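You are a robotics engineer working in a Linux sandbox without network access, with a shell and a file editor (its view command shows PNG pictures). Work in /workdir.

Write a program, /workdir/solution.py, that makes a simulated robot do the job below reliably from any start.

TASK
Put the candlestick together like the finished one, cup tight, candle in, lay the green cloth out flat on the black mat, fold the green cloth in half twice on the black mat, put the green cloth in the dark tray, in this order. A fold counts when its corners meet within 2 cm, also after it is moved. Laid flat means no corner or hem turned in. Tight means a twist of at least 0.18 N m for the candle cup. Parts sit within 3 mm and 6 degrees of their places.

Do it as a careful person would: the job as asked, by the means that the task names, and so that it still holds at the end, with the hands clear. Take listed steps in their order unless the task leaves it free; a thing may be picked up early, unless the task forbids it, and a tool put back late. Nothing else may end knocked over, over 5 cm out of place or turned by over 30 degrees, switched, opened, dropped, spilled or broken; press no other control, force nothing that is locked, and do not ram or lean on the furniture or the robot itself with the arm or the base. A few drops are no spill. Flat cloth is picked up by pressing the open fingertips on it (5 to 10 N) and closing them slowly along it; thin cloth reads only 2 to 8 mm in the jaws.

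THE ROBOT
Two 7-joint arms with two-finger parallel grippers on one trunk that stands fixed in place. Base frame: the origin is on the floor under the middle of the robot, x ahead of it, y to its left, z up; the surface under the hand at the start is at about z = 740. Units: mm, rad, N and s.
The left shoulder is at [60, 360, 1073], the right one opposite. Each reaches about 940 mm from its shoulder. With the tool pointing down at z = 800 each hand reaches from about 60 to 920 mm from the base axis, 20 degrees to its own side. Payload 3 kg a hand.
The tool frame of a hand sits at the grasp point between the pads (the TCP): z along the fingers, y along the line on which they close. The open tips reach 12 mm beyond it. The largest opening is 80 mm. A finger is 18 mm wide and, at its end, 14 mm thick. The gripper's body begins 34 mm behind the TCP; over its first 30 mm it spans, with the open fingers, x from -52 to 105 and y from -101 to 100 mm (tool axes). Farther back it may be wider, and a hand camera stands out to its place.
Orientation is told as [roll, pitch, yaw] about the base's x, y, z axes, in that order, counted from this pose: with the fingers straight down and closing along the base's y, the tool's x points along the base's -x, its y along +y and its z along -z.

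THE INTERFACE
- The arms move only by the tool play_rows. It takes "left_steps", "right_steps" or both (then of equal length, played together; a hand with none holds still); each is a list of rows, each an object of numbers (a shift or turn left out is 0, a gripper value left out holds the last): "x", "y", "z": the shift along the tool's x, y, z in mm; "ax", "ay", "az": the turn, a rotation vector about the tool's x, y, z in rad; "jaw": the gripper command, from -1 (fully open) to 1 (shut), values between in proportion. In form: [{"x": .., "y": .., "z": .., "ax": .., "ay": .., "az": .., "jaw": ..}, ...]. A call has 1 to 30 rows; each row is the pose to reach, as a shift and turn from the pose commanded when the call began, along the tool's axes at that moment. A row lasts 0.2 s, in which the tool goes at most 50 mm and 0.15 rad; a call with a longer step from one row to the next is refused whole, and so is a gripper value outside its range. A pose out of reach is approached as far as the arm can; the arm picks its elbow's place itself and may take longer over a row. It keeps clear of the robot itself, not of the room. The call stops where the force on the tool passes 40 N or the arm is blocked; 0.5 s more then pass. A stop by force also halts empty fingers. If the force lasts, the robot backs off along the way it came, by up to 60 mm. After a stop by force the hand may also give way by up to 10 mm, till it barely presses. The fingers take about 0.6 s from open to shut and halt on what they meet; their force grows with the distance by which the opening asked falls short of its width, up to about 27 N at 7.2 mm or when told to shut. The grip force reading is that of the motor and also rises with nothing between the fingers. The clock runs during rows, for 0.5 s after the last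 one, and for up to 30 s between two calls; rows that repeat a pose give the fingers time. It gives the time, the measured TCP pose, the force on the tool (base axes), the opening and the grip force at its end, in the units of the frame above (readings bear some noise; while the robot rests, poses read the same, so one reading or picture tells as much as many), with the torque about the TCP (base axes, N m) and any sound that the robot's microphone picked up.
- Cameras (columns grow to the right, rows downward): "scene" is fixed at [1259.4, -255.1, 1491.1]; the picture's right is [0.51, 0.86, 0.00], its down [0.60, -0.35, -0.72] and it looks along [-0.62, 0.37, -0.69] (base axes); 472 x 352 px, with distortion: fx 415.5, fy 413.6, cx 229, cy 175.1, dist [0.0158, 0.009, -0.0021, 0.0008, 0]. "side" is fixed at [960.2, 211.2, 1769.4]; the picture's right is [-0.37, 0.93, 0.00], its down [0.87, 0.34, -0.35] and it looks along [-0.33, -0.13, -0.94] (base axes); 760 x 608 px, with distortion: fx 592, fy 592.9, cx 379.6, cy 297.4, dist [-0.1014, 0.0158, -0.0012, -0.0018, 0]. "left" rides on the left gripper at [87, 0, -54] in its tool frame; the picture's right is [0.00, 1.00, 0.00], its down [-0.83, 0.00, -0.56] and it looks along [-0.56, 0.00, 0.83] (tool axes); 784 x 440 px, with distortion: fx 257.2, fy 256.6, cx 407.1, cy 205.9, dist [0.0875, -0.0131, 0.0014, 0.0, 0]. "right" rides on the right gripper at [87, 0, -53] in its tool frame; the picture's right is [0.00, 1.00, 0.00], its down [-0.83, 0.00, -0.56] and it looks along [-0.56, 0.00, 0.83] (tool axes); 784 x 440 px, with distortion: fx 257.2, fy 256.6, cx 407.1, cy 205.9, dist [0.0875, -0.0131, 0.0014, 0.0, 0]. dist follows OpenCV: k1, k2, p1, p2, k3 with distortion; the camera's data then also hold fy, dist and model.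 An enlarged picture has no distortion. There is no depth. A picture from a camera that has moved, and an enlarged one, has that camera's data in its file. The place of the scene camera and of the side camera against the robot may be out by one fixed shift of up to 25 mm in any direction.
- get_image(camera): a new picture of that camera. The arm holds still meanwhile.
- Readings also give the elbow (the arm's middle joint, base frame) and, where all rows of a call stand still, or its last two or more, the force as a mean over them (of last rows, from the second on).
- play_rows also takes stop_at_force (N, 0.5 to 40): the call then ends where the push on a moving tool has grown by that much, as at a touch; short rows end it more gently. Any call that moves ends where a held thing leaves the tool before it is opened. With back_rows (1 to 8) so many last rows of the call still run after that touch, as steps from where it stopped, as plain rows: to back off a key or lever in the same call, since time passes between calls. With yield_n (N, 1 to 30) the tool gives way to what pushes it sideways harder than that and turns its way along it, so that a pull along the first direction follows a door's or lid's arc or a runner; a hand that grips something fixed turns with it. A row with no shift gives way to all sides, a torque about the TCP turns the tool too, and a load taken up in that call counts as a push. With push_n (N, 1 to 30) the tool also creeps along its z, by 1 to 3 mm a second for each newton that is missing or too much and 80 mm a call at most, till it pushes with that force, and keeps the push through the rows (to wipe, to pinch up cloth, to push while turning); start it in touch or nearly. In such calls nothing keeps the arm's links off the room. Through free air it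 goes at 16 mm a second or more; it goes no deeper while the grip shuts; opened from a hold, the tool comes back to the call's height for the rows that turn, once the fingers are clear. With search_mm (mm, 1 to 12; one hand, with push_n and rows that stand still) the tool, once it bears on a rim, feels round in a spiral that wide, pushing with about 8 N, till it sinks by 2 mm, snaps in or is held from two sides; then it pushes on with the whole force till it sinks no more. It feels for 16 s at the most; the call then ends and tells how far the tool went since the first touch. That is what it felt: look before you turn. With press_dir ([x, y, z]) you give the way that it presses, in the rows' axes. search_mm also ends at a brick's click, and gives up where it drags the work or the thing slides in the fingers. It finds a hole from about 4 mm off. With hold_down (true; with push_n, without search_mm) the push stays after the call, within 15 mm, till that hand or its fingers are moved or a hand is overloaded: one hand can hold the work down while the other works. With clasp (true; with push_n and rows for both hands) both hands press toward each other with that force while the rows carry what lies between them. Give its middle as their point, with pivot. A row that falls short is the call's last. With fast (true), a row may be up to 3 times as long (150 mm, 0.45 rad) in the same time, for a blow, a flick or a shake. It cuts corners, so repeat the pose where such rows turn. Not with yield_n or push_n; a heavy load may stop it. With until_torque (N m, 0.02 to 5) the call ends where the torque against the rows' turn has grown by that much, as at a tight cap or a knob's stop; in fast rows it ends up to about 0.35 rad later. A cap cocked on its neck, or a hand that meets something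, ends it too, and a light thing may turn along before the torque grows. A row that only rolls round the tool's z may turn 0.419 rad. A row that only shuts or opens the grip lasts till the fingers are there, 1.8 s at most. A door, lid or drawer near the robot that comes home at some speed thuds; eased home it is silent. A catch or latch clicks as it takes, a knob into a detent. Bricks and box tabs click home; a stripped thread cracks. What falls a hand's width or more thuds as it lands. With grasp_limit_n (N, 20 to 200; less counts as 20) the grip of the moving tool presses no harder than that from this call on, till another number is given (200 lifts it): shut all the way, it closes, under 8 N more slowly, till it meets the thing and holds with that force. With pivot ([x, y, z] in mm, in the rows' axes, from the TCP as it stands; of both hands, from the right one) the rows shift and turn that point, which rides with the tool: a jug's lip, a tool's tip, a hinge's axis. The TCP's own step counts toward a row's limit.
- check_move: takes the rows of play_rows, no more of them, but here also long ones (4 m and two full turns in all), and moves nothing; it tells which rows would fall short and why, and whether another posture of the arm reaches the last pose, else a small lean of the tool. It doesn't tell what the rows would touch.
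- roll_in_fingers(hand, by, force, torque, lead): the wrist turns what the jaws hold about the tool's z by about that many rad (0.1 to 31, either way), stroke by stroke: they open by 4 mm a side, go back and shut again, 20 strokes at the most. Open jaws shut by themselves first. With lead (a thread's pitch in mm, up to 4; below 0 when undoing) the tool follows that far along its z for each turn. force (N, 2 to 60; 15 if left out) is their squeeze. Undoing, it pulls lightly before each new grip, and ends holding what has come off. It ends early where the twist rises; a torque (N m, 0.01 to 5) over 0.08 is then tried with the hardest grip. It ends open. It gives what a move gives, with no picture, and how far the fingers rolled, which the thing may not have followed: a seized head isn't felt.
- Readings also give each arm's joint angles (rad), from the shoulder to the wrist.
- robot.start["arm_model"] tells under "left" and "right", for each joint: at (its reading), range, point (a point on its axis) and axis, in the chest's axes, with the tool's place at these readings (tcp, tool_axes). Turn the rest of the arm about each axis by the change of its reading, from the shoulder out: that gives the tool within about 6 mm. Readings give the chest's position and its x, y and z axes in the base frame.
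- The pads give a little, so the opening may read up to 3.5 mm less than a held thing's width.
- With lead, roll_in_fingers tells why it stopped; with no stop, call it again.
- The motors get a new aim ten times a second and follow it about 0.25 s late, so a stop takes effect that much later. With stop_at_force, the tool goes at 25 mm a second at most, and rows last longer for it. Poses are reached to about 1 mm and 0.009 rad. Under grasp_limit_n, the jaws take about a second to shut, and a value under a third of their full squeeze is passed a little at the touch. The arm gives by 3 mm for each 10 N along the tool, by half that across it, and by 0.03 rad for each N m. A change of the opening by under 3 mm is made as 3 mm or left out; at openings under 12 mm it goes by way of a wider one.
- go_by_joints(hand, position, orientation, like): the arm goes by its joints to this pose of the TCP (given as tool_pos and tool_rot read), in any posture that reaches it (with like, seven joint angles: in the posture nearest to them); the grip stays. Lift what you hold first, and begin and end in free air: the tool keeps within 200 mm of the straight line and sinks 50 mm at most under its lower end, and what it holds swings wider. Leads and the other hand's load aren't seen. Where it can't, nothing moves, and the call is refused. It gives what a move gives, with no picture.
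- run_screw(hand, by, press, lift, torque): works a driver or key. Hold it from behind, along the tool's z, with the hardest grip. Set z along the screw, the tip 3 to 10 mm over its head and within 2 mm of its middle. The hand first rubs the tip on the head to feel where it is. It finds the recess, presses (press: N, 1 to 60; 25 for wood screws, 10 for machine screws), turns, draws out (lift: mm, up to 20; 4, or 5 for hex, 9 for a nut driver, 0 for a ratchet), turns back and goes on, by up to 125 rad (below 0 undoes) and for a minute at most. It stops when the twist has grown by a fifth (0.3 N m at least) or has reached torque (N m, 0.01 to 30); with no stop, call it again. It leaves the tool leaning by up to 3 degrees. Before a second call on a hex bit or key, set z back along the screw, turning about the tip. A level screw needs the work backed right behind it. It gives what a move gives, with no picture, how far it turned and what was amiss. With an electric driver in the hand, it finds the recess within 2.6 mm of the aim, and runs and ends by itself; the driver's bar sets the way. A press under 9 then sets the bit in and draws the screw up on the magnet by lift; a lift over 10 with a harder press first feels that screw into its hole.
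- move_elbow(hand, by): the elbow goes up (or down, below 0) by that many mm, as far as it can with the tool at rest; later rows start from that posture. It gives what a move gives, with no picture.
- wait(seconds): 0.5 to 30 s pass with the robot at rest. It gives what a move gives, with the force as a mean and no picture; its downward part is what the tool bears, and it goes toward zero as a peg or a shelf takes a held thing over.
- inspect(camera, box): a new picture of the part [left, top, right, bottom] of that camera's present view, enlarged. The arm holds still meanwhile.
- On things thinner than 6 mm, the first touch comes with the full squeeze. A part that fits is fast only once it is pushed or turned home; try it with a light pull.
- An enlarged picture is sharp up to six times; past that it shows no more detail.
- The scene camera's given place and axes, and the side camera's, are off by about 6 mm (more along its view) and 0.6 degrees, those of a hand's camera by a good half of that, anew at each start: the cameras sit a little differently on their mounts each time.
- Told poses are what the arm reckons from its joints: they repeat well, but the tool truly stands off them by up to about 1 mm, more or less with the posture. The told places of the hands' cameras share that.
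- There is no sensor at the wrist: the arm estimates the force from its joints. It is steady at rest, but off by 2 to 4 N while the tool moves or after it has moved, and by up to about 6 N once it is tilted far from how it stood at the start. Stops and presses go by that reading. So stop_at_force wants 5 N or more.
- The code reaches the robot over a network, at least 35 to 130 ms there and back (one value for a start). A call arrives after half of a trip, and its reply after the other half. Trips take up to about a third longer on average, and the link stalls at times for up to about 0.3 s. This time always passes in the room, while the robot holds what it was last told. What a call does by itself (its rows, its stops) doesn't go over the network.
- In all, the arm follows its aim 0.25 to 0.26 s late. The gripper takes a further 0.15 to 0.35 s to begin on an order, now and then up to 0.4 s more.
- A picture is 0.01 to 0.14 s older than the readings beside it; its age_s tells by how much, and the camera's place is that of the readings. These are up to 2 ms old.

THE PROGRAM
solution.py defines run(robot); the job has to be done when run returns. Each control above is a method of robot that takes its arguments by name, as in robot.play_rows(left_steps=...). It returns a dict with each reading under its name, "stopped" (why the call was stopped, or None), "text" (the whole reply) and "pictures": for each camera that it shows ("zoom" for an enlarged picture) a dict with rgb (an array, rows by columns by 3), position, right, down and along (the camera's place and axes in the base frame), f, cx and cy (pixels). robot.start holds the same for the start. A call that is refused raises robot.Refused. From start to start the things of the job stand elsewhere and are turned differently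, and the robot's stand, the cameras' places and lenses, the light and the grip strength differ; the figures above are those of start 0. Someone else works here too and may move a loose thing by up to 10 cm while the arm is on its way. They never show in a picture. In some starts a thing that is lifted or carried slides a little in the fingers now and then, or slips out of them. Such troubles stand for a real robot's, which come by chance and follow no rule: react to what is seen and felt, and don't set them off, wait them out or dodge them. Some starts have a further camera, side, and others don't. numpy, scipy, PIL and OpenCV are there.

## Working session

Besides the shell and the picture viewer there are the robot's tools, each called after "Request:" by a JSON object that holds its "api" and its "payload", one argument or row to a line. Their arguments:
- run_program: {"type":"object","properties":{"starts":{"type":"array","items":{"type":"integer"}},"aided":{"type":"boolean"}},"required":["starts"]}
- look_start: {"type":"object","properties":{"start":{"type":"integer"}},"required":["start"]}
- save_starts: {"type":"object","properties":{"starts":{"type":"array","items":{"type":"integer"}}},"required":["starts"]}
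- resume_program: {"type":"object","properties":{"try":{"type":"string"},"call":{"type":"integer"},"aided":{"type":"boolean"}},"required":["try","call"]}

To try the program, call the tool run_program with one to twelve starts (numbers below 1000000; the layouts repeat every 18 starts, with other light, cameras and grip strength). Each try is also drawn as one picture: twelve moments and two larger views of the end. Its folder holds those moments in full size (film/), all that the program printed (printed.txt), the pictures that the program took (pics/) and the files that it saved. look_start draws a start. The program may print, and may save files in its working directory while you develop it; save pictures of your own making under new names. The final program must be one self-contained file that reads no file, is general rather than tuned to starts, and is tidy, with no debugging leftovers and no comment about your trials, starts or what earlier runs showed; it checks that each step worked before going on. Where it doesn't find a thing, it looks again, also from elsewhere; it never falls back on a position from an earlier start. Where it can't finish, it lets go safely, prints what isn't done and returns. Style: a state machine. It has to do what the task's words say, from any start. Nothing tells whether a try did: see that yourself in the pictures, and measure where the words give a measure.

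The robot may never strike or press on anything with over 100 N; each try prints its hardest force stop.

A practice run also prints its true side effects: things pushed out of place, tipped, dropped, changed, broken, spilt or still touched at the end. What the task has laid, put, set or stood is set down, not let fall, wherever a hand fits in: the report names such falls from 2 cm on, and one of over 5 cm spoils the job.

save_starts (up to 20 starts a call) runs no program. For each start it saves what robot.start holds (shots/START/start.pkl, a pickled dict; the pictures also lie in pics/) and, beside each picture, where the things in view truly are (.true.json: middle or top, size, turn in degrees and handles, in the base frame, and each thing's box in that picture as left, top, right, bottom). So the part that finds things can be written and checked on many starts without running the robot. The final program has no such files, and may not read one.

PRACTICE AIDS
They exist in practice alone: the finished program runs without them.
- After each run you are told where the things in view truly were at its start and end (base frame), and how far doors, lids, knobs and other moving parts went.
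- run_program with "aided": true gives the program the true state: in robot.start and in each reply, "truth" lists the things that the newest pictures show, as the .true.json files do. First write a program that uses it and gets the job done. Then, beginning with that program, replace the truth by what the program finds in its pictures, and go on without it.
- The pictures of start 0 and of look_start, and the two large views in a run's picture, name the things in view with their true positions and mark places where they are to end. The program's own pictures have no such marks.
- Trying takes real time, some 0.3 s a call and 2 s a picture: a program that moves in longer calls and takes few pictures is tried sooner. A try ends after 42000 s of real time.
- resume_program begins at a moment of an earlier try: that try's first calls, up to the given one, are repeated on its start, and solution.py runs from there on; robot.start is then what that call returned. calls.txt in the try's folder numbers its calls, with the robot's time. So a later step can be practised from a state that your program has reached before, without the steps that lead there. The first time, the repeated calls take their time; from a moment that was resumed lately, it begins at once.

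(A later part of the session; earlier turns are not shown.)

```bash
cd /workdir; sed -n 1,330p src/70_cloth.py
```

```text
# ---------------------------------------------------------------------------------------------------------------
# The cloth
# ---------------------------------------------------------------------------------------------------------------

@dataclass
class Grip:
    """Where a hand pinches: one fingertip on the cloth, the other just outside its edge."""
    pose: Pose
    inward: np.ndarray
    opening: float
    cost: float
    inset: float = 0.0  # along the hem, from the tip that it stands for


class ClothWork:
    """Spreads, folds and puts away the cloth, judging each step by a picture from above."""

    OPENING = 44.0
    OUTSIDE = 5.0  # from the outer fingertip to the cloth's edge
    INSET = 14.0  # from the middle of the fingers to the edge beside them
    CORNER_INSET = 38.0  # the same at the cloth's own corners, which keep a curl if they are pinched
    PRESS = 7.0
    TUCK = 48.0  # a pinch at an edge takes up this much of the cloth
    PEEL = 33.0  # so much farther in, both fingertips are on the upper layer and leave the lower ones
    FOLD_OPENING = 46.0
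    FOLD_INSET = 26.0  # nearer to the hem, the pinch may catch a slanting wrinkle
    APEX_INSET = 10.0  # the apex is the middle of the first fold, where all layers are joined
    ARCH_HEIGHT = 55.0
    ARCH_MORE = 12.0  # if the lower layer did not rise far enough
    BOTH_LAYERS, WELL_NIPPED = 3.6, 4.2  # how thick a ridge of two layers is in the jaws, at the least and as a rule
    ARCH_INSET = 110.0
    ARCH_OPENING = 37.0
    ARCH_LEANS = (0.1, 0.52)  # one behind the other, the hands have to lean apart
    LETTING_GO = ((12, 0), (12, 5), (18, 8), (24, 11), (30, 14), (36, 17), (36, 20), (36, 22))  # opening and way ahead
    INTO_TRAY = (((-45.0, -80.0), 62.0, 0.9), ((-50.0, -10.0), 62.0, 0.7), ((-25.0, 42.0), 55.0, 0.3),
                 ((32.0, 64.0), 42.0, 0.0))  # the apex's place, height and turn

    def __init__(self, bench):
        self.bench, self.arms = bench, bench.arms
        self.let_go = []  # (place, corner likeness) of what the hands held last
        self.missed = []  # grips that closed on nothing
        self.areas = []  # since it was last shaken out
        self.steps_bunched = 0  # for how many steps it has stayed far from open
        self.turn_over = False  # whether the cloth has to be turned over before it is laid out again

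    def seen_from(self, hand, middle, size=None):
        """The cloth in an enlarged picture from above a place; None if it does not show.

        The picture takes in a square of the given size, or else whatever the whole view shows of the cloth."""
        bench, z = self.bench, self.bench.spot(middle)[2] + 4.0
        bench.park(*(other for other in HANDS if other != hand))
        bench.cruise(hand, bench.overhead(hand, middle - [15.0, 0.0], 400.0 if size else 470.0), width=80.0)
        if size:
            return Shape.seen_in(self.arms.zoom(hand, at(middle, z) + size / 2 * SQUARE), z, middle)
        shape = Shape.seen_in(self.arms.look(hand), z, middle)
        if shape is None:
            return None
        closer = Shape.seen_in(self.arms.zoom(hand, at(shape.outline[::8, None], z) + 40.0 * SQUARE), z, middle)
        return closer if closer and closer.whole else shape

    def look(self, hand, middle, size):
        """The cloth from above: enlarged if it lies where it is expected, else wherever wider views show it."""
        shape = self.seen_from(hand, middle, size)
        if shape and shape.whole:
            return shape
        for hand, middle in ((hand, (middle + shape.centre) / 2 - [10.0, 0.0] if shape else middle),
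                             ("left", self.bench.tray.centre), ("right", self.bench.mat.centre - [100.0, 200.0])):
            if shape := self.seen_from(hand, middle):
                return shape
        raise Setback("the green cloth is not to be seen")

    # Pinching ----------------------------------------------------------------------------------------------------

    def grips_at(self, hand, middle, inward, opening):
        """The ways in which a hand can close along a direction at a place."""
        bench, grips = self.bench, []
        tips = middle + np.outer([-1, 1], inward) * (opening / 2 + 7.0)
        if not bench.grid.lookup(bench.top, tips, False).all():
            return grips
        ground = max(bench.spot(tip)[2] for tip in tips)
        for yaw in wrap(angle_of(inward) - math.pi / 2) + math.pi * np.arange(-2, 3):
            outward = way(yaw) * math.copysign(1.0, way(yaw) @ way(heading(hand, middle)))
            for tilt in np.arange(0.0, 0.55, 0.05):
                pose = Pose(at(middle, ground + TIP), yaw, tilt * outward)
                if yaw_allowed(hand, pose) and reach_left(hand, pose) > 5.0:
                    pose = bench.resting(pose, opening, ground)
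                    if all(bench.room_for(hand, pose, width) >= 5.0 for width in (opening, opening / 2, 0.0)):
                        again = sum(norm(old.pose.point - pose.point) < 35.0 and old.inward @ inward > 0.9
                                    for old in self.missed)
                        grips.append(Grip(pose, inward, opening, tilt + 0.5 * again))
                    break
        return grips

    def grips_on(self, hand, shape, tip):
        """Pinches at a tip.  They close along the threads, for a fold across them can leave a kink."""
        near = tip.point + self.INSET * math.sqrt(2) * tip.inward
        opening = self.OPENING + min(16.0, 8.0 * sum(norm(old.pose.point[:2] - near) < 50.0 for old in self.missed))
        inset = self.CORNER_INSET if tip.likeness > 0.45 else self.INSET
        grips = []
        for angle in shape.weave(near) + math.pi / 2 * np.arange(4):
            inward = way(angle)
            if inward @ tip.inward > 0.4:
                start = near + (inset - self.INSET) * left_of(inward) * math.copysign(1.0, left_of(inward) @ tip.inward)
                edge = next((d for d in range(1, 36) if not shape.covers(start - d * inward)), 36)
                middle = start + (opening / 2 - edge - self.OUTSIDE + tip.depth) * inward
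                if shape.covers(middle + (opening / 2 + 5.0) * inward):
                    grips += [dataclasses.replace(grip, inset=inset) for grip in self.grips_at(hand, middle, inward, opening)]
        return grips

    def approach(self, grips):
        """The way to the grips: one hand after the other at cruising height, then down together."""
        above = {hand: self.bench.aloft(hand, grip.pose.point, grip.pose.yaw) for hand, grip in grips.items()}
        down = {hand: [grip.pose.moved(UP * 80.0), grip.pose.moved(UP * 14.0)] for hand, grip in grips.items()}
        return above, down

    def can_reach(self, grips, then=()):
        above, down = self.approach(grips)
        arms, bench = self.arms, self.bench
        if len(grips) == 2:
            turned = bench.parking("left", above["left"].yaw)
            paths = {"left": [arms.aim["left"], turned, above["left"]], "right": [above["right"]] * 3}
        elif "left" in grips:
            paths = {"left": [arms.aim["left"], above["left"]], "right": [bench.parking("right")] * 2}
            down["right"] = [bench.parking("right")] * 2
        else:
            paths = {"right": [above["right"]]}
        return arms.can_follow({hand: path + down[hand] + [poses[hand] for poses in then]
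                                for hand, path in paths.items()})

    def pinch(self, grips, lift=25.0):
        if "right" not in grips:
            self.bench.park("right")
        self.go_to(grips)
        self.close_on(grips, lift)

    def go_to(self, grips):
        above, down = self.approach(grips)
        for hand in sorted(grips, reverse=True):
            self.bench.cruise(hand, above[hand], width=grips[hand].opening)
            if self.arms.wound_up(hand):
                self.bench.unwind(hand)
                self.bench.cruise(hand, above[hand])
        if self.arms.follow(down) or self.arms.fell_short:
            raise Setback("the way down to the cloth was blocked")

    def close_on(self, grips, lift):
        """Press the open fingertips on the cloth, close them slowly along it and lift a little."""
        arms = self.arms
        arms.follow({hand: [grip.pose.moved(UP * 5.0)] for hand, grip in grips.items()}, step=10.0)
        shares = np.array([1.0, 1.0, 1.0, 1.0, 0.75, 0.5, 0.0])
        arms.play({hand: [arms.aim[hand]] * len(shares) for hand in grips},
                  {hand: shares * grip.opening for hand, grip in grips.items()}, push_n=self.PRESS, grasp_limit_n=200.0)
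        arms.jaws(0.0, *grips)
        arms.follow({hand: [arms.aim[hand].moved(UP * lift)] for hand in grips}, step=13.0)
        empty = [grip for hand, grip in grips.items() if not self.holds(hand)]
        if empty:
            self.missed += empty
            self.release(grips)
            raise Setback("the fingers closed on nothing")
        self.missed = []

    def holds(self, hand):
        return 0.4 < self.arms.width(hand) < 25.0

    def release(self, hands, z=None, hover=4.0, widest=56.0, stroke=None):
        """Set down what the hands hold, open them as far as there is room, maybe stroke away, and lift them off."""
        arms, bench = self.arms, self.bench
        z = bench.mat_z if z is None else z
        ends = {hand: bench.resting(arms.aim[hand], widest, z, hover) for hand in hands}
        opening = next((width for width in np.arange(widest, 16.0, -8.0)
                        if all(bench.room_for(hand, pose, width) >= 5.0 for hand, pose in ends.items())), 16.0)
        arms.follow({hand: [pose] for hand, pose in ends.items()}, step=12.0)
        arms.jaws(opening, *hands)
        for hand in hands if stroke is not None else ():
            end = self.reaching(hand, ends[hand].point + stroke, ends[hand].yaw)
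            ends[hand] = end.at_height(max(end.point[2], bench.resting(end, opening, z, hover).point[2]))
        arms.follow({hand: [end.moved(UP * up) for up in (0.0, 15.0, 55.0)] for hand, end in ends.items()}, step=15.0)
        bench.rise(*hands)

    def carry(self, paths, step=30.0):
        stopped = self.arms.follow(paths, step=step)
        if not all(self.holds(hand) for hand in paths):
            raise Setback("the cloth slipped out of the fingers")
        if stopped:
            stopped = self.arms.follow({hand: path[-1:] for hand, path in paths.items()}, step=step)
        astray = max(norm(self.arms.pose(hand).point - path[-1].point) for hand, path in paths.items())
        if stopped or astray > 20.0 or not all(self.holds(hand) for hand in paths):
            raise Setback("the hands were stopped while they carried the cloth")

    def reaching(self, hand, point, yaw):
        """The pose nearest to upright at a point, or as near to the point as the arm gets with the hand off the mat."""
        point = np.array(point, float)
        while (pose := within_reach(hand, point, yaw, most=0.95)) is None:
            point[0] -= 4.0
        return pose.at_height(max(point[2], self.bench.resting(pose, 0.0, self.bench.mat_z + 3.0).point[2]))

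    # Spreading ---------------------------------------------------------------------------------------------------

    def trail(self, hand):
        """Let the cloth hang from one hand, then draw it across the mat so that its lowest corner trails."""
        bench, here = self.bench, self.arms.aim[hand]
        ends = {"left": [(-175, -150), (65, 105)], "right": [(-165, 175), (25, -125)]}[hand]
        start, end = bench.mat.centre + np.array(ends, float)
        low, high = np.array(YAW_RANGE[hand]) + sorted((heading(hand, start), heading(hand, end)), reverse=True)
        yaw = float(np.clip(here.yaw, low, high))
        way_points = [at(here.point, bench.mat_z + 220.0), at(start, bench.mat_z + 400.0)]
        self.carry({hand: [self.reaching(hand, point, yaw) for point in way_points]}, 44.0)
        way_points = [at(start + 0.25 * (end - start), bench.mat_z + 340.0), at(end, bench.mat_z + 40.0)]
        self.carry({hand: [self.reaching(hand, point, yaw) for point in way_points]})
        self.release([hand], hover=10.0)
        return end

    def shake_out(self, shape, tips):
        """With one hand: from a true corner if one shows, else from the tip that hung lowest, else from the middle."""
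        self.areas, self.turn_over = [], False
        origin = self.let_go[0][0] if self.let_go else shape.centre
        reach = max((norm(tip.point - origin) for tip in tips), default=0.0)
        choices = [(grip.cost - 1.5 * max(tip.likeness - 0.4, 0) - norm(tip.point - origin) / reach
                    + (0.3 if hand == "right" else 0.0) + 0.02 * abs(grip.pose.yaw - self.arms.aim[hand].yaw),
                    hand, grip, tip) for tip in tips for hand in HANDS for grip in self.grips_on(hand, shape, tip)]
        free = self.bench.grid.lookup(self.bench.top & (self.bench.padded[2][1] < 0), shape.grid.xy, False)
        depth = ndimage.distance_transform_edt(shape.mask & free)
        middle = shape.grid.xy[np.unravel_index(np.argmax(depth), depth.shape)]
        choices += [(0.2 + grip.cost, hand, grip, Tip(middle, way(0.0), np.eye(2), 0.0)) for hand in HANDS for turn in (0, 1)
                    for grip in self.grips_at(hand, middle, way(shape.weave(middle) + turn * math.pi / 2), 64.0)]
        for _, hand, grip, tip in sorted(choices, key=lambda choice: choice[0])[:10]:
            if self.can_reach({hand: grip}):
                self.pinch({hand: grip})
                self.let_go = [(self.trail(hand), tip.likeness)]
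                return
        raise Setback("no part of the cloth can be pinched")

    def line(self, x, height, span, yaws):
        """Both hands side by side over the mat."""
        middle = self.bench.mat.centre[1] - 12.0 + max(0.0, span - 290.0) / 4
        poses = {hand: self.reaching(hand, (x, middle + side * span / 2, self.bench.mat_z + height), yaws[hand])
                 for hand, side in zip(HANDS, (1, -1))}
        x = min(pose.point[0] for pose in poses.values())
        return {hand: self.reaching(hand, (x, *pose.point[1:]), pose.yaw) for hand, pose in poses.items()}

    def carry_both(self, lines, step=30.0):
        self.carry({hand: [poses[hand] for poses in lines] for hand in HANDS}, step)

    def hanging(self, grips):
        """The yaws and the span with which both hands first hold up the cloth."""
        across = (grips["left"].pose.point - grips["right"].pose.point)[:2]
        turn = wrap(math.pi / 2 - angle_of(across))
        return {hand: grip.pose.yaw + turn for hand, grip in grips.items()}, norm(across) - 8.0

    def pair_up(self, shape, pairs):
        """Grips for both hands on the best pair of tips that they can take together; the pairs come with a cost."""
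        options = functools.cache(lambda hand, k: self.grips_on(hand, shape, tips[k]))
        tips = [tip for _, left, right in pairs for tip in (left, right)]
        number = {id(tip): k for k, tip in enumerate(tips)}
        choices = []
        for cost, left, right in sorted(pairs, key=lambda pair: pair[0])[:14]:
            across = unit(left.point - right.point)
            for both in itertools.product(options("left", number[id(left)]), options("right", number[id(right)])):
                askew = sum(0.01 * grip.inset * abs(grip.inward @ across) - 0.05 * side * grip.pose.axes[:2, 0] @ across
                            for grip, side in zip(both, (1, -1)))
                choices.append((cost + askew + both[0].cost + both[1].cost, dict(zip(HANDS, both)), (left, right)))
        asked = 0
        for _, grips, chosen in sorted(choices, key=lambda choice: choice[0]):
            yaws, span = self.hanging(grips)
            lines = [self.line(self.bench.mat.centre[0] + x, 330.0, span, yaws) for x in (-150.0, 60.0)]
            opening = max(grip.opening for grip in grips.values())
            if (all(yaw_allowed(hand, pose) for poses in lines for hand, pose in poses.items())
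                    and gap_between_hands({hand: grip.pose for hand, grip in grips.items()}, opening) > 18.0
                    and gap_between_hands(lines[0], 0.0) > 18.0):
                if self.can_reach(grips, lines[:1]):
                    return grips, chosen
                asked += 1
                if asked > 10:
                    break
        return None, None

    def stretch(self, x, due, yaws):
        """Move the hands apart till the cloth between them is taut.  Tells the span that leaves it just slack."""
        arms = self.arms

        def span():
            return arms.pose("left").point[1] - arms.pose("right").point[1]

        before = span()
        for _ in range(2):
            stopped = arms.follow({hand: [pose] for hand, pose in self.line(x, 330.0, due + 78.0, yaws).items()},
                                  step=5.0, stop_at_force=5.0)
            if not all(self.holds(hand) for hand in HANDS):
                raise Setback("the cloth slipped out of the fingers")
            if not stopped or span() > min(before + 8.0, due - 10.0):
                break
        return span() - 6.0 * bool(stopped)

    @property
    def before_table(self):
        return self.bench.mat.corners()[:, 0].min() - 80.0

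    def spread(self, grips, tips):
        """Hold the cloth up with both hands, stretch it and lay it down.

        Two corners of one hem are laid down toward the robot, which leaves the cloth flat.  Anything else is drawn
        in over the table's edge, which strokes out the corners that hang free and leaves them within reach."""
        arms, bench = self.arms, self.bench
        middle, out = bench.mat.centre[0], self.before_table
        self.pinch(grips)
        yaws, span = self.hanging(grips)
        lifted = {hand: self.reaching(hand, at(grip.pose.point, bench.mat_z + 170.0), grip.pose.yaw)
                  for hand, grip in grips.items()}
        self.carry_both([lifted, self.line(middle - 100.0, 330.0, span, yaws)], 40.0)
        due = CLOTH_SIDE - sum(grip.inset for grip in grips.values())
        span = self.stretch(middle - 100.0, due, yaws)
        hem = min(tip.likeness for tip in tips) > 0.45 and abs(span - due) < 20.0
        self.turn_over = hem and not self.turn_over
        near, tuck = bench.mat.corners()[[0, 3], 0].max() + 14.0, self.TUCK + min(tip.depth for tip in tips)
        if self.turn_over:
            end = near + tuck
            self.carry_both([self.line(end + 295.0, 290.0, span, yaws)], 30.0)
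            stops = ((265, 245), (205, 205), (50, 62), (0, 24))
            self.carry_both([self.line(end + x, height, span, yaws) for x, height in stops], 35.0)
            self.release(HANDS, widest=40.0, hover=5.0, stroke=(-45.0, 0.0, 2.0))
        else:
            end = near + CLOTH_SIDE - tuck + 22.0
            self.carry_both([self.line(out, 330.0, span, yaws)], 30.0)
            stops = ((out, 120), (out + 90, 80), (end - 40, 40), (end, 26))
            self.carry_both([self.line(x, height, span, yaws) for x, height in stops], 35.0)
            self.release(HANDS, widest=32.0, hover=6.0, stroke=(45.0, 0.0, 2.0))
        self.let_go = [(arms.aim[hand].point[:2], tip.likeness) for hand, tip in zip(HANDS, tips)]

    def pairs(self, shape, tips):
        """Pairs of places to hold the cloth up by, with their costs: the best are the two ends of one hem."""
```

```bash
cd /workdir; sed -n 330,600p src/70_cloth.py
```

```text
        """Pairs of places to hold the cloth up by, with their costs: the best are the two ends of one hem."""
        def worth(tip):
            return max([tip.likeness] + [0.75 * was for place, was in self.let_go if norm(place - tip.point) < 70.0])

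        def along_side(tip, other):
            return float((tip.sides @ unit(other.point - tip.point)).max() > 0.95) * min(1.0, worth(tip) + 0.3)

        couples = [(-worth(one) - worth(other), one, other) for one, other in itertools.combinations(tips, 2)]
        couples += [(-1.2 * tip.likeness, tip, end) for tip in tips if tip.likeness > 0.6 for end in shape.hem_ends(tip)]
        pairs = []
        for cost, one, other in couples:
            length = norm(one.point - other.point)
            cost += max(0.0, CLOTH_SIDE - length) / 250.0 + 0.8 * (length > CLOTH_SIDE + 35.0)
            cost -= 0.25 * (along_side(one, other) + along_side(other, one))
            for left, right in ((one, other), (other, one)):
                across = unit(left.point - right.point)
                if length > 150.0 and across[1] > -0.25:
                    pairs.append((cost + 0.15 * (1 - across[1]), left, right))
        return pairs

    def open_further(self, shape):
        """One step toward a flat cloth.  A folded side hem would stay folded between two hands, and layers that keep
        together have to be peeled apart."""
        tips = shape.tips()
        share = shape.area / CLOTH_SIDE ** 2
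        self.areas.append(share)
        self.steps_bunched = (self.steps_bunched + 1) * (share < 0.62)
        if self.steps_bunched > 2 and self.steps_bunched % 2 == 0:
            tips = [dataclasses.replace(tip, depth=self.PEEL * (tip.likeness > 0.45)) for tip in tips]
        stalled = len(self.areas) > 3 and max(self.areas[-3:]) < min(0.92, max(self.areas[:-3]) + 0.03)
        frame = Rectangle.around(shape.outline)
        side_folded = 0.7 < share < 0.92 and frame.size[1] < CLOTH_SIDE - 20.0 and shape.area > 0.92 * frame.size.prod()
        if share > 0.27 and not stalled and not side_folded:
            grips, chosen = self.pair_up(shape, self.pairs(shape, tips))
            if grips:
                return self.spread(grips, chosen)
        self.shake_out(shape, tips)

    def unfold(self, shape):
        """Lift the upper layer by its free corners: a strip's with both hands, a packet's with one."""
        self.areas, self.steps_bunched, self.turn_over = [], 0, False
        corners, axes = shape.corners(), Rectangle.around(shape.outline).axes
        right, left = (Tip(corners[k], unit(-SQUARE[k, :2] @ axes), axes, 1.0, self.PEEL) for k in (0, 3))
        if norm(left.point - right.point) > 0.8 * CLOTH_SIDE:
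            grips, chosen = self.pair_up(shape, [(0.0, left, right)])
            if grips:
                return self.spread(grips, chosen)
        self.shake_out(shape, [right])

    def smooth(self, shape, corners, layers):
        """Press these corners down with shut fingers; a single layer is stroked outward first."""
        arms, bench = self.arms, self.bench
        points = shape.meeting_points()[0][corners]
        for hand, side in (("right", -1), ("left", 1)):
            mine = points[side * (points[:, 1] - bench.mat.centre[1] + 70.0) > 0]
            for number, corner in enumerate(mine):
                inward, ground = unit(shape.centre - corner), bench.spot(corner)[2]
                end = self.reaching(hand, at(corner + 14.0 * inward, ground + TIP), heading(hand, corner) - side * 3.0)
                end = bench.resting(end.moved(at(-TIP * end.lean, 0.0)), 0.0, ground, 3.0 + 2.0 * layers)
                start = end.moved(at(45.0 * inward, 0.0) if layers == 1 else 20.0 * UP)
                if number == 0:
                    bench.park(*(other for other in HANDS if other != hand))
                    bench.cruise(hand, bench.aloft(hand, start.point, start.yaw), width=0.0)
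                if min(bench.room_for(hand, pose, 0.0) for pose in (start, end)) >= 4.0:
                    if (arms.move(hand, start.moved(UP * 45.0)) or arms.move(hand, start, end, step=12.0)
                            or arms.play({hand: [arms.aim[hand]] * 4}, push_n=self.PRESS)):
                        raise Setback("the way to a corner of the cloth was blocked")
                    arms.move(hand, end.moved(UP * 45.0), step=25.0)

    def put_down(self):
        """After a setback: whatever the hands still hold is brought over the mat and laid down there."""
        arms, bench = self.arms, self.bench
        holding = [hand for hand in HANDS if self.holds(hand)]
        if holding:
            middle = np.mean([arms.aim[hand].point for hand in holding], 0)
            settled = middle[2] < bench.mat_z + 75.0 and bench.mat.outside(middle[:2]) < -40.0
            if len(holding) == 1 and not settled:
                self.draw_back(*(hand for hand in HANDS if hand not in holding))
                self.let_go = [(self.trail(holding[0]), 0.0)]
                return
            for goal in () if settled else (middle[:2], bench.mat.centre - [70.0, 0.0]):
                shift = at(goal, bench.mat_z + 200.0) - np.mean([arms.aim[hand].point for hand in holding], 0)
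                self.carry({hand: [arms.aim[hand].moved(shift)] for hand in holding})
            self.release(holding, hover=15.0, widest=32.0)
        self.draw_back(*HANDS)

    def draw_back(self, *hands):
        """Park empty hands; a low right hand may be under the left arm, so it first moves out to its side."""
        bench, here = self.bench, self.arms.aim["right"]
        if "right" in hands and here.point[2] < bench.mat_z + 100.0 and abs(here.point[1] - bench.mat.centre[1]) < 60.0:
            self.arms.move("right", here.moved([-40.0, 0.0, 45.0]), here.moved([-60.0, -130.0, 150.0]))
        bench.park(*hands)

    # Folding -----------------------------------------------------------------------------------------------------

    def draw_in(self, yaws, places, end):
        """Lift the cloth so that it hangs free, and draw it straight in over the table's edge.

        A curve would drag the lower layer aside."""
        z, aim, out = self.bench.mat_z, self.arms.aim, self.before_table
        self.carry({hand: [self.reaching(hand, at(aim[hand].point, z + 185.0), aim[hand].yaw)] for hand in HANDS}, 25.0)
        for leg, step in ((((out, 185),), 30.0), (((out, 75), (out + 90, 55), (end, 30)), 20.0)):
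            self.carry({hand: [self.reaching(hand, (x, places[hand], z + height), yaws[hand]) for x, height in leg]
                        for hand in HANDS}, step)

    def lay_ridge(self):
        """Let go of a fold.  The hands go on while they open, so that its ridge falls ahead and not back."""
        arms, bench = self.arms, self.bench
        widths, aheads = zip(*self.LETTING_GO)
        ends = {hand: bench.resting(arms.aim[hand], widths[-1], bench.mat_z, 15.0) for hand in HANDS}
        arms.follow({hand: [end] for hand, end in ends.items()}, step=12.0)
        arms.play({hand: [end.moved([ahead, 0.0, 0.0]) for ahead in aheads] for hand, end in ends.items()},
                  dict.fromkeys(HANDS, widths))
        if min(arms.width(hand) for hand in HANDS) < widths[-1] - 8.0:
            arms.jaws(widths[-1], *HANDS)
        arms.follow({hand: [drawn_in(hand, end.moved([aheads[-1] + 6.0, 0.0, up])) for up in (15.0, 55.0)]
                     for hand, end in ends.items()}, step=15.0)
        bench.rise(*HANDS)

    def fold_first(self, shape):
        """Both hands take the middles of the side hems."""
        near_right, far_right, far_left, near_left = shape.corners()
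        middles = {"left": (near_left + far_left) / 2, "right": (near_right + far_right) / 2}
        across = unit(middles["left"] - middles["right"])
        options = []
        for hand, side in zip(HANDS, (1, -1)):
            edge = next(d for d in range(-25, 100) if shape.covers(middles[hand] - side * d * across))
            middle = middles[hand] - side * (edge + self.FOLD_INSET) * across
            options.append(sorted(self.grips_at(hand, middle, left_of(across), self.FOLD_OPENING),
                                  key=lambda grip: abs(grip.pose.yaw + side * math.pi / 2)))
        for both in itertools.product(*options):
            grips = dict(zip(HANDS, both))
            if self.can_reach(grips):
                self.pinch(grips)
                yaws, span = self.hanging(grips)
                x, y = self.bench.mat.centre - [34.0, 5.0]
                self.draw_in(yaws, {"left": y + span / 2 + 4.0, "right": y - span / 2 - 4.0}, x)
                return self.lay_ridge()
        raise Setback("the side hems cannot be pinched")

    def left_grip(self, middle, inward, opening):
        grips = self.grips_at("left", middle, inward, opening)
        for grip in sorted(grips, key=lambda grip: grip.cost + abs(grip.pose.yaw)):
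            if self.can_reach({"left": grip}):
                return grip
        raise Setback("the folded cloth cannot be pinched")

    def astride(self, middle, height, away, span=0.0, leans=ARCH_LEANS):
        """Both hands astride a line, the left one farther along it, with their cameras outward."""
        return {hand: Pose(at(middle + side * span / 2 * away, self.bench.mat_z + height),
                           angle_of(away) - math.pi * (side > 0), -side * lean * away)
                for hand, side, lean in zip(HANDS, (1, -1), leans)}

    def take_arch(self, apex, away):
        """On the strip's open side a pinch would raise the upper layer alone.  So the left hand lifts the apex till
        both layers arch, and the right hand, which waits low in front of the strip, nips the arch."""
        arms, bench = self.arms, self.bench
        waiting = self.astride(apex - 205.0 * away, 55.0, away)["right"]
        bench.park("left")
        bench.cruise("right", bench.aloft("right", waiting.point - [0.0, 150.0, 0.0], waiting.yaw), width=self.ARCH_OPENING)
        arms.move("right", waiting.moved([0.0, -110.0, 130.0]), waiting)
        place = apex - self.APEX_INSET * away
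        grip = Grip(Pose(at(place, bench.mat_z + TIP), angle_of(away) - math.pi), left_of(away), self.FOLD_OPENING, 0.0)
        self.go_to({"left": grip})
        self.close_on({"left": grip}, 12.0)
        self.check_layers("left")
        self.carry({"left": [self.astride(place, self.ARCH_HEIGHT, away)["left"]]}, 12.0)
        ends = (bench.resting(self.astride(apex - (self.ARCH_INSET + more) * away, 0.0, away)["right"], 0.0, bench.mat_z, 3.0)
                for more in (0.0, 8.0, 16.0))
        end = next((end for end in ends if arms.can_follow({"right": [end.moved(UP * 38.0), end]})), None)
        if end is None or arms.move("right", end.moved(UP * 38.0), step=20.0) or arms.move("right", end, step=8.0):
            raise Setback("the way to the arch was blocked")
        self.nip("right", self.ARCH_OPENING)
        if arms.thickness("right") < self.WELL_NIPPED:
            arms.jaws(self.ARCH_OPENING, "right")
            self.carry({"left": [arms.aim["left"].moved(UP * self.ARCH_MORE)]}, 6.0)
            self.nip("right", self.ARCH_OPENING)
        self.check_layers("right")

    def check_layers(self, hand):
        if self.arms.thickness(hand) < self.BOTH_LAYERS:
            raise Misfold("the " + hand + " hand has not got both layers")

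    def nip(self, hand, opening):
        """Take a ridge that stands already, without rubbing on the upper layer."""
        shares = np.array([1.0, 0.66, 0.33, 0.0])
        self.arms.play({hand: [self.arms.aim[hand]] * len(shares)}, {hand: shares * opening})
        self.arms.jaws(0.0, hand)

    def fold_second(self, shape):
        """Both hands hold the strip up by its middle, turn a quarter round and draw it in over the table's edge."""
        arms, bench = self.arms, self.bench
        corners = np.array(shape.corners())
        middle, away = corners.mean(0), unit(corners[[1, 2]].sum(0) - corners[[0, 3]].sum(0))
        self.take_arch(middle + away * next(d for d in range(200) if not shape.covers(middle + d * away)), away)
        ridge = arms.aim["left"].point - arms.aim["right"].point
        middle, span = (arms.aim["right"].point + ridge / 2)[:2], norm(ridge) + 2.0
        level = np.array([0.04, 0.04 + self.ARCH_LEANS[1] - min(math.asin(ridge[2] / norm(ridge)), 0.3)])
        across, end = way(math.pi / 2), bench.mat.centre + [-24.0, 50.0]
        while reach_left("right", self.astride(end + [26.0, 0.0], 15.0, across, span, level)["right"]) < 6.0:
            end -= [0.0, 4.0] if end[1] > bench.mat.centre[1] - 58.0 else [3.0, 1.0]
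        out = np.array([self.before_table, end[1]])
        self.carry_both([self.astride(middle, height, away, span) for height in (80.0, 180.0)], 20.0)
        turning = [self.astride(middle + share * (out - middle), 185.0, way(angle_of(away) * (1 - share) + share * math.pi / 2),
                                span, level + min(2.0 - 2.0 * share, 1.0) * (self.ARCH_LEANS - level))
                   for share in (0.25, 0.5, 0.75, 1.0)]
        self.carry_both(turning, 25.0)
        stops = ((out, 75.0), (out + [90.0, 0.0], 55.0), (end, 32.0), (end + [24.0, 0.0], 30.0))
        for apart in (0.0, 0.1, 0.2):
            lines = [self.astride(place, height, across, span, level + apart) for place, height in stops]
            if arms.can_follow({hand: [poses[hand] for poses in lines] for hand in HANDS}):
                break
        self.carry_both(lines[:-1], 20.0)
        self.lay_ridge()

    def standing_up(self, shape):
        """By how many mm the packet's free corner reaches farther out in a slanting view than it does from above:
        a layer that stands up there shows beyond the others."""
        bench, (free, _, apex, _) = self.bench, shape.corners()
        outward = unit(free - apex)
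        yaw = wrap(angle_of(outward) + math.pi / 2) - math.pi / 2
        pose = self.reaching("left", at(free - 143.0 * outward, bench.mat_z + 176.0), yaw)
        bench.cruise("left", pose, width=80.0)
        view = self.arms.zoom("left", at(free, bench.mat_z) + 70.0 * SQUARE)
        slanting = Shape.seen_in(view, bench.mat_z + 4.0, free)
        return 0.0 if slanting is None else (slanting.outline @ outward).max() - (shape.outline @ outward).max()

    def stow(self, shape):
        """The left hand takes the packet by its apex and draws it low over the rim; hanging, its layers would part."""
        bench, tray = self.bench, self.bench.tray
        free, _, apex, _ = shape.corners()
        inward, diagonal = unit(free - apex), unit(tray.axes.sum(0))
        grip = self.left_grip(apex + (self.OPENING / 2 - self.OUTSIDE) * inward, inward, self.OPENING)
        self.pinch({"left": grip}, 20.0)
        start, yaw = grip.pose.point[:2], grip.pose.yaw + wrap(angle_of(-diagonal) - angle_of(inward))
        stops = [(tray.place(place), height, turn) for place, height, turn in self.INTO_TRAY]
        if tray.outside(start) > 0.0:
            stops.insert(0, ((start + tray.place([-30.0, -110.0])) / 2, 50.0, 0.6))
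        else:
            stops = stops[-1:]
        self.carry({"left": [self.reaching("left", at(place, bench.mat_z + height), yaw + turn)
                             for place, height, turn in stops]}, 15.0)
        self.release(["left"], z=bench.table_z + TRAY_FLOOR, hover=16.0, widest=24.0, stroke=at(14.0 * diagonal, 10.0))
```

```bash
cd /workdir; cat src/50_bench.py; cat src/40_parts.py
```

```text
# ---------------------------------------------------------------------------------------------------------------
# Keeping clear of things
# ---------------------------------------------------------------------------------------------------------------

def hand_points(pose, opening, solids=slice(None)):
    return pose.place(np.concatenate(hand_skin(4 * math.ceil(opening / 4))[solids]))


def forearm_points(hand, pose):
    """The underside of the wrist and of the forearm, with the elbow up."""
    wrist = wrist_of(hand, pose)
    span = min(norm(wrist - SHOULDER[hand]), ARM_SPAN)
    line = unit(wrist - SHOULDER[hand])
    along = (UPPER_ARM ** 2 - FOREARM ** 2 + span ** 2) / (2 * span)
    elbow = SHOULDER[hand] + along * line + math.sqrt(max(UPPER_ARM ** 2 - along ** 2, 0)) * unit(UP - line[2] * line)
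    spine = np.r_[np.linspace(pose.point - WRIST_BACK * pose.axes[:, 2], wrist, 5), np.linspace(wrist, elbow, 16)]
    aside = at(left_of(unit(line[:2])), 0.0)
    rib = np.array([88.0 * math.cos(a) * aside - 64.0 * math.sin(a) * UP for a in np.linspace(0, math.pi, 11)])
    return (spine[:, None] + rib).reshape(-1, 3)


def gap_between_hands(poses, opening):
    left, right = (hand_points(poses[hand], opening)[::2] for hand in HANDS)
    return min(float(KDTree(left).query(right, distance_upper_bound=60.0)[0].min()), 60.0)


class Bench:
    """What is known of the table, and how the hands get about above it."""

    CRUISE = 320.0  # over the table: above all that stands within reach

    def __init__(self, robot):
        self.arms = Arms(robot)
        self.table_z = TABLE_GUESS
        self.mat = self.tray = None
        self.grid = Grid((400, -750), (1150, 850), 5.0)
        self.top = np.ones(self.grid.shape, bool)  # where the table is
        self.heights = np.zeros(self.grid.shape)  # of the things that are not to be moved
        self.padded = []  # the same and the tray's rim, with ever wider margins
        self.standing = {}  # the job's things, each as upright cylinders: (place, radius, height)

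    @property
    def mat_z(self):
        return self.table_z + MAT_THICKNESS

    def spot(self, place):
        """The point of the table top, the mat or the tray's floor at a place."""
        if self.tray.outside(place) < 0:
            return at(place, self.table_z + TRAY_FLOOR)
        return at(place, self.mat_z if self.mat.outside(place) < 0 else self.table_z)

    def room(self, points, ignore=()):
        """The least distance from these points to the things on the table, up to 30 mm."""
        height = points[:, 2] - self.table_z
        least = 30.0
        for margin, heights in self.padded:
            if np.any(height < self.grid.lookup(heights, points, -99.0)):
                least = margin - 5.0
                break
        for name, cylinders in self.standing.items():
            for place, radius, top in () if name in ignore else cylinders:
                aside, above = np.linalg.norm(points[:, :2] - place, axis=1) - radius, height - top
                distance = np.hypot(np.maximum(aside, 0), np.maximum(above, 0)) + np.minimum(np.maximum(aside, above), 0)
                least = min(least, float(distance.min()))
        return least

    def taken(self, places):
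        """Which places lie well inside the tray or the things that are not to be moved."""
        inner = ndimage.distance_transform_edt(self.heights) * self.grid.cell > 12.0
        return self.grid.lookup(inner, places, False) | (self.tray.outside(places) < 0)

    def note_tray(self, tray):
        self.tray, outside = tray, tray.outside(self.grid.xy)
        heights = np.where((outside < 2.5) & (outside > -7.5), TRAY_RIM, self.heights)
        self.padded = [(margin, np.where(tall > 0, tall + margin, -99.0)) for margin in (0.0, 5.0, 10.0, 20.0, 30.0)
                       for tall in [cv2.dilate(heights, disc(margin / self.grid.cell))]]

    def room_for(self, hand, pose, opening, ignore=()):
        return self.room(np.r_[hand_points(pose, opening), forearm_points(hand, pose)], ignore)

    def free_places(self, radius, wish, enough, ignore=()):
        """Places on the bare table for a round thing, best first: with enough room round it, and near a wish."""
        bare = self.top & (self.padded[0][1] < 0) & (self.mat.outside(self.grid.xy) > 0)
        room = (ndimage.distance_transform_edt(bare) - 0.5) * self.grid.cell
        for name, cylinders in self.standing.items():
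            for place, wide, _ in () if name in ignore else cylinders:
                room = np.minimum(room, np.linalg.norm(self.grid.xy - place, axis=-1) - wide)
        places, room = self.grid.xy[room > radius + 4.0], room[room > radius + 4.0] - radius
        return places[np.argsort(0.05 * np.linalg.norm(places - wish, axis=1) - np.minimum(room, enough))]

    def resting(self, pose, opening, z, hover=0.0):
        """The pose raised or lowered till the fingertips hover over a plane, the rest of the hand clear of it."""
        tips = hand_points(pose, opening, slice(2))[:, 2].min() - z - hover
        body = hand_points(pose, opening, slice(2, None))[:, 2].min() - z - 6.0
        return pose.moved(-UP * min(tips, body))

    def aloft(self, hand, point, yaw):
        pose = within_reach(hand, at(point, self.table_z + self.CRUISE), yaw, most=1.0)
        if pose is None:
            raise Setback("a place is out of reach")
        return pose

    def rise(self, *hands):
        """Straight up to cruising height."""
        low = [hand for hand in hands if self.arms.aim[hand].point[2] < self.table_z + self.CRUISE - 15.0]
        paths = {}
        for hand in low:
            here = self.arms.aim[hand]
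            top = here.at_height(self.table_z + self.CRUISE)
            paths[hand] = [drawn_in(hand, here.blend(top, 0.4)), drawn_in(hand, top, 10.0)]
        if paths:
            self.arms.follow(paths, step=44.0)

    def parking(self, hand, yaw=None):
        side = 310.0 if hand == "left" else -390.0
        middle = 90.0 if self.mat is None else self.mat.centre[1]
        return Pose((530.0, middle + side, self.table_z + self.CRUISE), self.arms.aim[hand].yaw if yaw is None else yaw)

    def park(self, *hands):
        self.rise(*hands)
        away = [hand for hand in hands if norm(self.arms.aim[hand].point - self.parking(hand).point) > 20.0]
        paths = {}
        for hand in away:
            spot = self.parking(hand)
            low, high = heading(hand, spot.point) + np.array(YAW_RANGE[hand])
            paths[hand] = [self.parking(hand, np.clip(spot.yaw, low, high))]
        if paths:
            self.arms.follow(paths, step=44.0)

    def unwind(self, *hands):
        """Bring empty arms that are wound up back to their usual posture, well above all things."""
        for hand in filter(self.arms.wound_up, hands):
            self.park(*hands)
            self.arms.move(hand, self.parking(hand).moved([-40.0, 0.0, 90.0]))
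            self.arms.unwind(hand)
            self.park(hand)

    def cruise(self, hand, pose, **options):
        """Up, and across to a pose at cruising height; wide turns are made on the spot, where they go faster."""
        self.rise(hand)
        here = self.arms.aim[hand]
        turn = pose.yaw - here.yaw
        on_the_way = max(norm(pose.point - here.point) / 44.0 * Arms.TURN_PER_ROW - norm(pose.lean - here.lean), 0.3)
        first = here.turned(turn - math.copysign(on_the_way, turn))
        path = [first, pose] if abs(turn) > on_the_way + 0.5 and yaw_allowed(hand, first) else [pose]
        if self.arms.move(hand, *path, step=44.0, **options):
            raise Setback("the " + hand + " hand was stopped on its way")

    def overhead(self, hand, point, height=400.0):
        """The pose from which the hand's camera looks straight down on a point."""
        for lean in np.arange(0.4, 0.75, 0.05):
            pose = Pose(np.zeros(3), math.pi if hand == "right" else -math.pi, (lean, 0.0))
            pose = pose.to(at(point, self.table_z + height) - pose.place([87.0, 0.0, -54.0]))
            if reach_left(hand, pose) > 8.0:
                return pose
        return self.overhead(hand, point - 20.0 * way(heading(hand, point)), height)

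    def looks_from(self, hand, poses):
        self.park(*(other for other in HANDS if other != hand))
        views = []
        for pose in poses:
            self.cruise(hand, pose, width=80.0)
            views.append(self.arms.look(hand))
        return views

    def look_beside_mat(self, shift):
        """Views from all round of the table on the right of the mat."""
        middle = self.mat.centre + shift
        poses = [self.aloft("right", middle + offset, yaw) for offset, yaw in
                 (((-10, -150), -1.2), ((-130, -130), 0.0), ((-130, -360), 0.0), ((-90, -650), 1.4))]
        return self.looks_from("right", poses + [self.overhead("right", middle + [30, -310], 385.0)])

    def find_mat(self):
        views = [self.arms.look(hand) for hand in HANDS]
        for hand, yaw in itertools.product(HANDS, (0.0, -0.9, 0.9)):
            self.mat = find_mat(views, self.table_z)
            if self.mat:
                return views
            views += self.looks_from(hand, [self.parking(hand, yaw)])
        raise Setback("the black mat is not to be seen")

    def touch_mat(self, views):
        """Feel the table's height, on a part of the mat that is in plain view."""
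        arms, grid = self.arms, self.grid
        bare = seen_as(lambda view: black(view) & ~cloth_pixels(view), views, grid, self.mat_z)
        room = grid.cell * ndimage.distance_transform_edt(bare & (self.mat.outside(grid.xy) < 0))
        merit = np.minimum(room, 40.0) - 0.02 * np.linalg.norm(grid.xy - self.mat.place([-140.0, -40.0]), axis=-1)
        spot = grid.xy[np.unravel_index(np.argmax(merit), grid.shape)]
        touching = Pose(at(spot, self.mat_z + TIP), -1.1)
        self.cruise("right", self.aloft("right", spot, touching.yaw), width=0.0)
        arms.move("right", touching.moved(UP * 25.0))
        stopped = arms.move("right", touching.moved(-UP * 20.0), step=3.0, stop_at_force=8.0)
        felt = arms.pose("right").point[2] - TIP - MAT_THICKNESS
        self.rise("right")
        if not stopped:
            raise Setback("the table was not felt")
        self.table_z = felt

    def survey(self, shift):
        """Find the mat, the tray and all that stands about, and how the cameras sit.  Gives the parts' stances."""
        self.rise(*HANDS)
        views = self.find_mat()
        middle = self.mat.centre + shift
        views += self.looks_from("left", [self.overhead("left", middle + [-15, 40]),
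                                          self.aloft("left", middle + [-150, 300], 0.0)])
        self.park("left")
        self.touch_mat(views)
        beside = self.look_beside_mat(shift)
        views += beside + self.looks_from("right", [self.overhead("right", middle + [-15, -20]),
                                                    self.aloft("right", middle + [-20, -170], 1.57)])
        self.mat, self.arms.camera_error = fit_mat_and_cameras(views, self.mat, self.table_z)
        tray = find_tray(views, self.table_z)
        if tray is None:
            raise Setback("the dark tray is not to be seen")
        self.top, heights = map_table(views, self.mat, self.grid, self.table_z)
        parts = find_parts(beside, PARTS, self.table_z)
        if len(parts) < len(PARTS):
            raise Setback("not to be seen: " + ", ".join(part.name for part in PARTS if part not in parts))
        for part, stance in parts.items():
            heights[np.linalg.norm(self.grid.xy - stance.place, axis=-1) < part.radius + 16.0] = 0.0
        heights[tray.outside(self.grid.xy) < 15.0] = 0.0
        self.heights = np.where(heights > 180.0, 280.0, heights)
        self.note_tray(tray)
        return parts

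    def check_tray(self):
        """See from where the left hand is whether the tray is still in its place, and follow it if not."""
        seen = find_tray([self.arms.look("left")], self.table_z)
        if seen is None or norm(seen.centre - self.tray.centre) > 15.0:
            above = self.overhead("left", (seen or self.tray).centre)
            self.note_tray(find_tray(self.looks_from("left", [above]), self.table_z) or self.tray)
# ---------------------------------------------------------------------------------------------------------------
# Seeing the candlestick's parts
# ---------------------------------------------------------------------------------------------------------------

def ramp(values, low, high):
    return np.clip((values - low) / (high - low), 0.0, 1.0)


def brass(view):
    """From 0 to 1: yellower than the table, or a highlight."""
    green_share, blue_share, brightness = view.tint
    return np.maximum(ramp(blue_share, 0.86, 0.6), ramp(green_share, 1.04, 1.09) * ramp(brightness, 1.3, 1.55))


def wax(view):
    green_share, blue_share, _ = view.tint
    return ramp(green_share, 0.8, 0.45) * ramp(blue_share, 0.65, 0.82)


@functools.lru_cache(maxsize=40)
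def blurred(colour, view, pixels):
    return cv2.GaussianBlur(colour(view), (0, 0), pixels)


@dataclass(frozen=True)
class Part:
    """A turned part."""
    name: str
    profile: tuple  # (height, radius) from the bottom up
    grip: float  # the TCP's height over the part's bottom
    width: float  # between the fingers
    falls: tuple = ()  # the tilts at which it may come to rest after a fall
    waist: tuple = ()  # the grip and the width when it has fallen
    slack: float = 0.0  # set down so much short of a quarter turn, it still rocks upright
    colour: object = brass

    @property
    def height(self):
        return self.profile[-1][0]

    @property
    def radius(self):
        return max(radius for _, radius in self.profile)

    @property
    def reversible(self):
        return self.profile[0][1] == self.profile[-1][1]


ON_SIDE, UPSIDE_DOWN = math.pi / 2, math.pi
FOOT = Part("foot", ((0, 46), (5, 46), (12, 36), (24, 12), (28, 12)), 122.0, 6.0)
BALL = Part("ball", ((0, 9), (3, 13.5), (8, 17), (13, 18), (18, 17), (23, 13.5), (26, 9)), 17.0, 35.0,
            (ON_SIDE - 0.15,), (16.0, 35.0), 0.4)
STEM = Part("stem", ((0, 12), (4, 12), (8, 8), (42, 8), (46, 12), (50, 12)), 47.0, 23.5,
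            (ON_SIDE,), (28.0, 16.0), 0.16)
COLLAR = Part("collar", ((0, 9), (3, 14.5), (13, 14.5), (16, 9)), 15.0, 28.5, (ON_SIDE,), (14.0, 28.5), 0.5)
PAN = Part("drip pan", ((0, 10.5), (5, 14), (10.5, 27), (17, 27)), 16.0, 52.5, (UPSIDE_DOWN,), (11.5, 52.5), 0.16)
CUP = Part("cup", ((0, 8), (3, 8), (11.5, 14), (29, 13.2), (36.3, 15.5)), 28.0, 29.0,
           (ON_SIDE - 0.06, UPSIDE_DOWN), (23.0, 28.0), 0.22)
CANDLE = Part("candle", ((0, 10.5), (90, 10.5), (94, 5)), 80.0, 21.0, (ON_SIDE,), (68.0, 21.0), 0.04, wax)
PARTS = (FOOT, BALL, STEM, COLLAR, PAN, CUP, CANDLE)
ROD_RADIUS, ROD_TOP, WICK_TOP = 3.0, 141.0, 100.0


def rings(profile, count):
    circle = np.array([way(angle) for angle in np.linspace(0, 2 * math.pi, count, endpoint=False)])
    return np.array([at(radius * circle, float(height)) for height, radius in profile])


class Stance:
    """How a part rests: the spot under its middle, and its lean, a level vector toward which its bottom points."""

    def __init__(self, part, spot, lean=(0.0, 0.0)):
        self.part, self.spot, self.lean = part, np.array(spot, float), np.array(lean, float)
        self.place, self.tilt = self.spot[:2], norm(self.lean)
        self.turn = lean_turn(self.lean)
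        shape = rings(part.profile, 24) @ self.turn.T
        self.base = self.spot - at(self.turn[:2, 2] * part.height / 2, shape[..., 2].min())
        self.points = self.base + shape

    def on_axis(self, height):
        return self.base + height * self.turn[:, 2]

    def swung(self, angle):
        return Stance(self.part, self.spot, self.tilt * way(angle_of(self.lean) + angle))


def silhouette(view, stance):
    """Points on the outline of a part as a camera sees it, counted from its spot, and which way is out at each."""
    profile = stance.part.profile
    points = rings(profile, 72)
    outward = at(rings([(0, 1)], 72)[0], 0.0)
    closed_profile = np.array([(profile[0][0], 0.0), *profile, (profile[-1][0], 0.0)], float)
    rise, spread = np.diff(closed_profile, axis=0).T
    normals = rise[:, None, None] * outward - spread[:, None, None] * UP
    eye = (view.position - stance.base) @ stance.turn
    facing = (normals * (eye - points[[0, *range(len(points))]])).sum(-1)
    round_about = np.cross(UP, outward)
    marks = [(points[i, k], round_about[k], unit(normals[i, k]) + unit(normals[i + 1, k]))
             for i, k in zip(*np.nonzero(facing[:-1] * facing[1:] < 0))
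             if k % max(1, round(25.0 / profile[i][1])) == 0]
    for i, k in zip(*np.nonzero((facing * np.roll(facing, -1, 1))[1:-1] < 0)):
        low, high = points[i, k], points[i + 1, k]
        marks += [(low + share * (high - low), high - low, normals[i + 1, k])
                  for share in np.arange(1.0, norm(high - low), 3.0) / norm(high - low)]
    edge, tangents, hints = map(np.array, zip(*marks))
    out = np.cross(tangents, eye - edge)
    out *= (np.sign((out * hints).sum(1)) / np.linalg.norm(out, axis=1))[:, None]
    edge, out, points = stance.base + edge @ stance.turn.T, out @ stance.turn.T, stance.base + points @ stance.turn.T
    mask = np.zeros(view.rgb.shape[:2], np.uint8)
    for pair in zip(points, points[1:]):
        view.paint(mask, np.concatenate(pair))
    clear = max(1.0, 2.0 * norm(eye) / view.focal[0])
    outer = view.sample((edge + clear * out)[None], mask)[0] < 0.5
    return edge[outer] - stance.spot, out[outer]


def agreement(view, colour, outline, spots, blur):
    """For each of these spots: how well the picture's colour edges follow the outline, up to 1; None if unseen."""
    offsets, out = outline
    shown = view.sees(spots.mean(0) + offsets, 4)
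    if shown.sum() < max(8, 0.5 * len(shown)):
        return None
    pixel = norm(view.position - spots[0]) / view.focal[0]
    gap = max(blur, 1.3 * pixel)
    smooth = blurred(colour, view, round(0.5 * gap / pixel, 1))
    points = spots[:, None] + offsets[shown]
    return (view.sample(points - gap * out[shown], smooth) - view.sample(points + gap * out[shown], smooth)).mean(1)


def locate(views, stance, reach):
    """How well a part fits the pictures (up to 1) and where, looked for up to reach from where it is guessed.

    Near views count for more, and in the end each may differ from the others by as much as a camera errs."""
    lattice = at(np.array(list(itertools.product(range(-4, 5), repeat=2)), float), 0.0)
    outlines = [(view, silhouette(view, stance), norm(view.position - stance.spot))
                for view in views if view.sees(stance.spot + 5.0 * UP)]

    def weighed(score):
        rated = [(score(view, outline, far), far ** -2) for view, outline, far in outlines]
        rated = [pair for pair in rated if pair[0] is not None]
        return sum(value * weight for value, weight in rated) / sum(weight for _, weight in rated) if rated else None

    def best_nearby(view, outline, far):
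        scores = agreement(view, stance.part.colour, outline, spot + lattice[::2] * far / 1200.0, 0.8)
        return None if scores is None else scores.max()

    spot, step = stance.spot, reach / 4
    while step > 0.06:
        spots = spot + step * lattice
        fits = weighed(lambda view, outline, _: agreement(view, stance.part.colour, outline, spots, max(step, 0.8)))
        if fits is None:
            return 0.0, stance
        spot, step = spots[np.argmax(fits)], step / 3
    return float(max(fits.max(), weighed(best_nearby) or 0.0)), Stance(stance.part, spot, stance.lean)


def best_fit(views, stances, reach):
    return max((locate(views, stance, reach) for stance in stances), key=lambda fitted: fitted[0])


def locate_lying(views, stance, reach):
    """Like locate, for a part on its side that may point any way."""
    step = min(0.35, 14.0 / stance.part.height)
    fit, stance = best_fit(views, [stance.swung(angle) for angle in np.arange(0.0, 2 * math.pi, step)], reach)
    for step in (step / 3, step / 8):
        fit, stance = best_fit(views, [stance.swung(angle) for angle in (-step, 0.0, step, math.pi)], 2.0)
    return fit, stance


def locate_any_way_up(views, part, spot, reach):
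    """Like locate, for a part that may have fallen over."""
    fits = [(locate if tilt in (0.0, UPSIDE_DOWN) else locate_lying)(views, Stance(part, spot, (tilt, 0.0)), reach)
            for tilt in (0.0, *part.falls)]
    return max(fits, key=lambda fitted: fitted[0])


def thickest(grid, mask, z):
    """The spots where a mask is thicker than round about, the thickest first."""
    depth = ndimage.gaussian_filter(ndimage.distance_transform_edt(mask), 1.0)
    peaks = (depth == ndimage.maximum_filter(depth, 11)) & (depth > 2.0)
    return list(at(grid.xy[peaks][np.argsort(-depth[peaks])], z))


def find_parts(views, parts, table_z, taken=lambda places: False):
    """The stances of these parts within the right hand's reach, at places that are not taken by other things.

    Those not seen are left out."""
    grid = Grid((500, -750), (1050, 450), 2.0)
    points = at(grid.xy, table_z + 9.0)
    shown = np.array([view.sees(points) for view in views])
    near = (np.linalg.norm(grid.xy - SHOULDER["right"][:2], axis=-1) < 940.0) & np.logical_not(taken(grid.xy))
    found = {}
    for colour in (brass, wax):
        wanted = [part for part in parts if part.colour is colour]
        votes = np.array([view.sample(points, closed(colour(view) > 0.6, 2)) for view in views]) * shown
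        solid = ndimage.binary_fill_holes((votes.sum(0) > np.maximum(0.7 * shown.sum(0), 1.5)) & near)
        spots = thickest(grid, solid, table_z)[:20]
        fits = [[locate(views, Stance(part, spot), 8.0) for spot in spots] for part in wanted]
        scores = np.array([[fit for fit, _ in row] for row in fits], ndmin=2)
        found.update({wanted[i]: fits[i][k][1] for i, k in zip(*linear_sum_assignment(scores, maximize=True))
                      if scores[i, k] > 0.58})
        while missing := [part for part in wanted if part not in found]:
            for stance in found.values():
                solid &= KDTree(filled(stance.points.reshape(-1, 3), 3.0)[:, :2]).query(grid.xy, 1, 0, 2, 4.0)[0] > 4.0
            spots = [at(grid.xy[patch].mean(0), table_z) for patch in patches(opened(solid, 2))[:4]]
            spots += [spot for spot in thickest(grid, solid, table_z)[:3]
                      if all(norm(spot - other) > 6.0 for other in spots)]
            fit, stance = max((locate_any_way_up(views, part, spot, 6.0) for part in missing for spot in spots),
                              key=lambda fitted: fitted[0], default=(0.0, None))
            if fit < 0.46:
                break
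            found[stance.part] = stance
    return found
```

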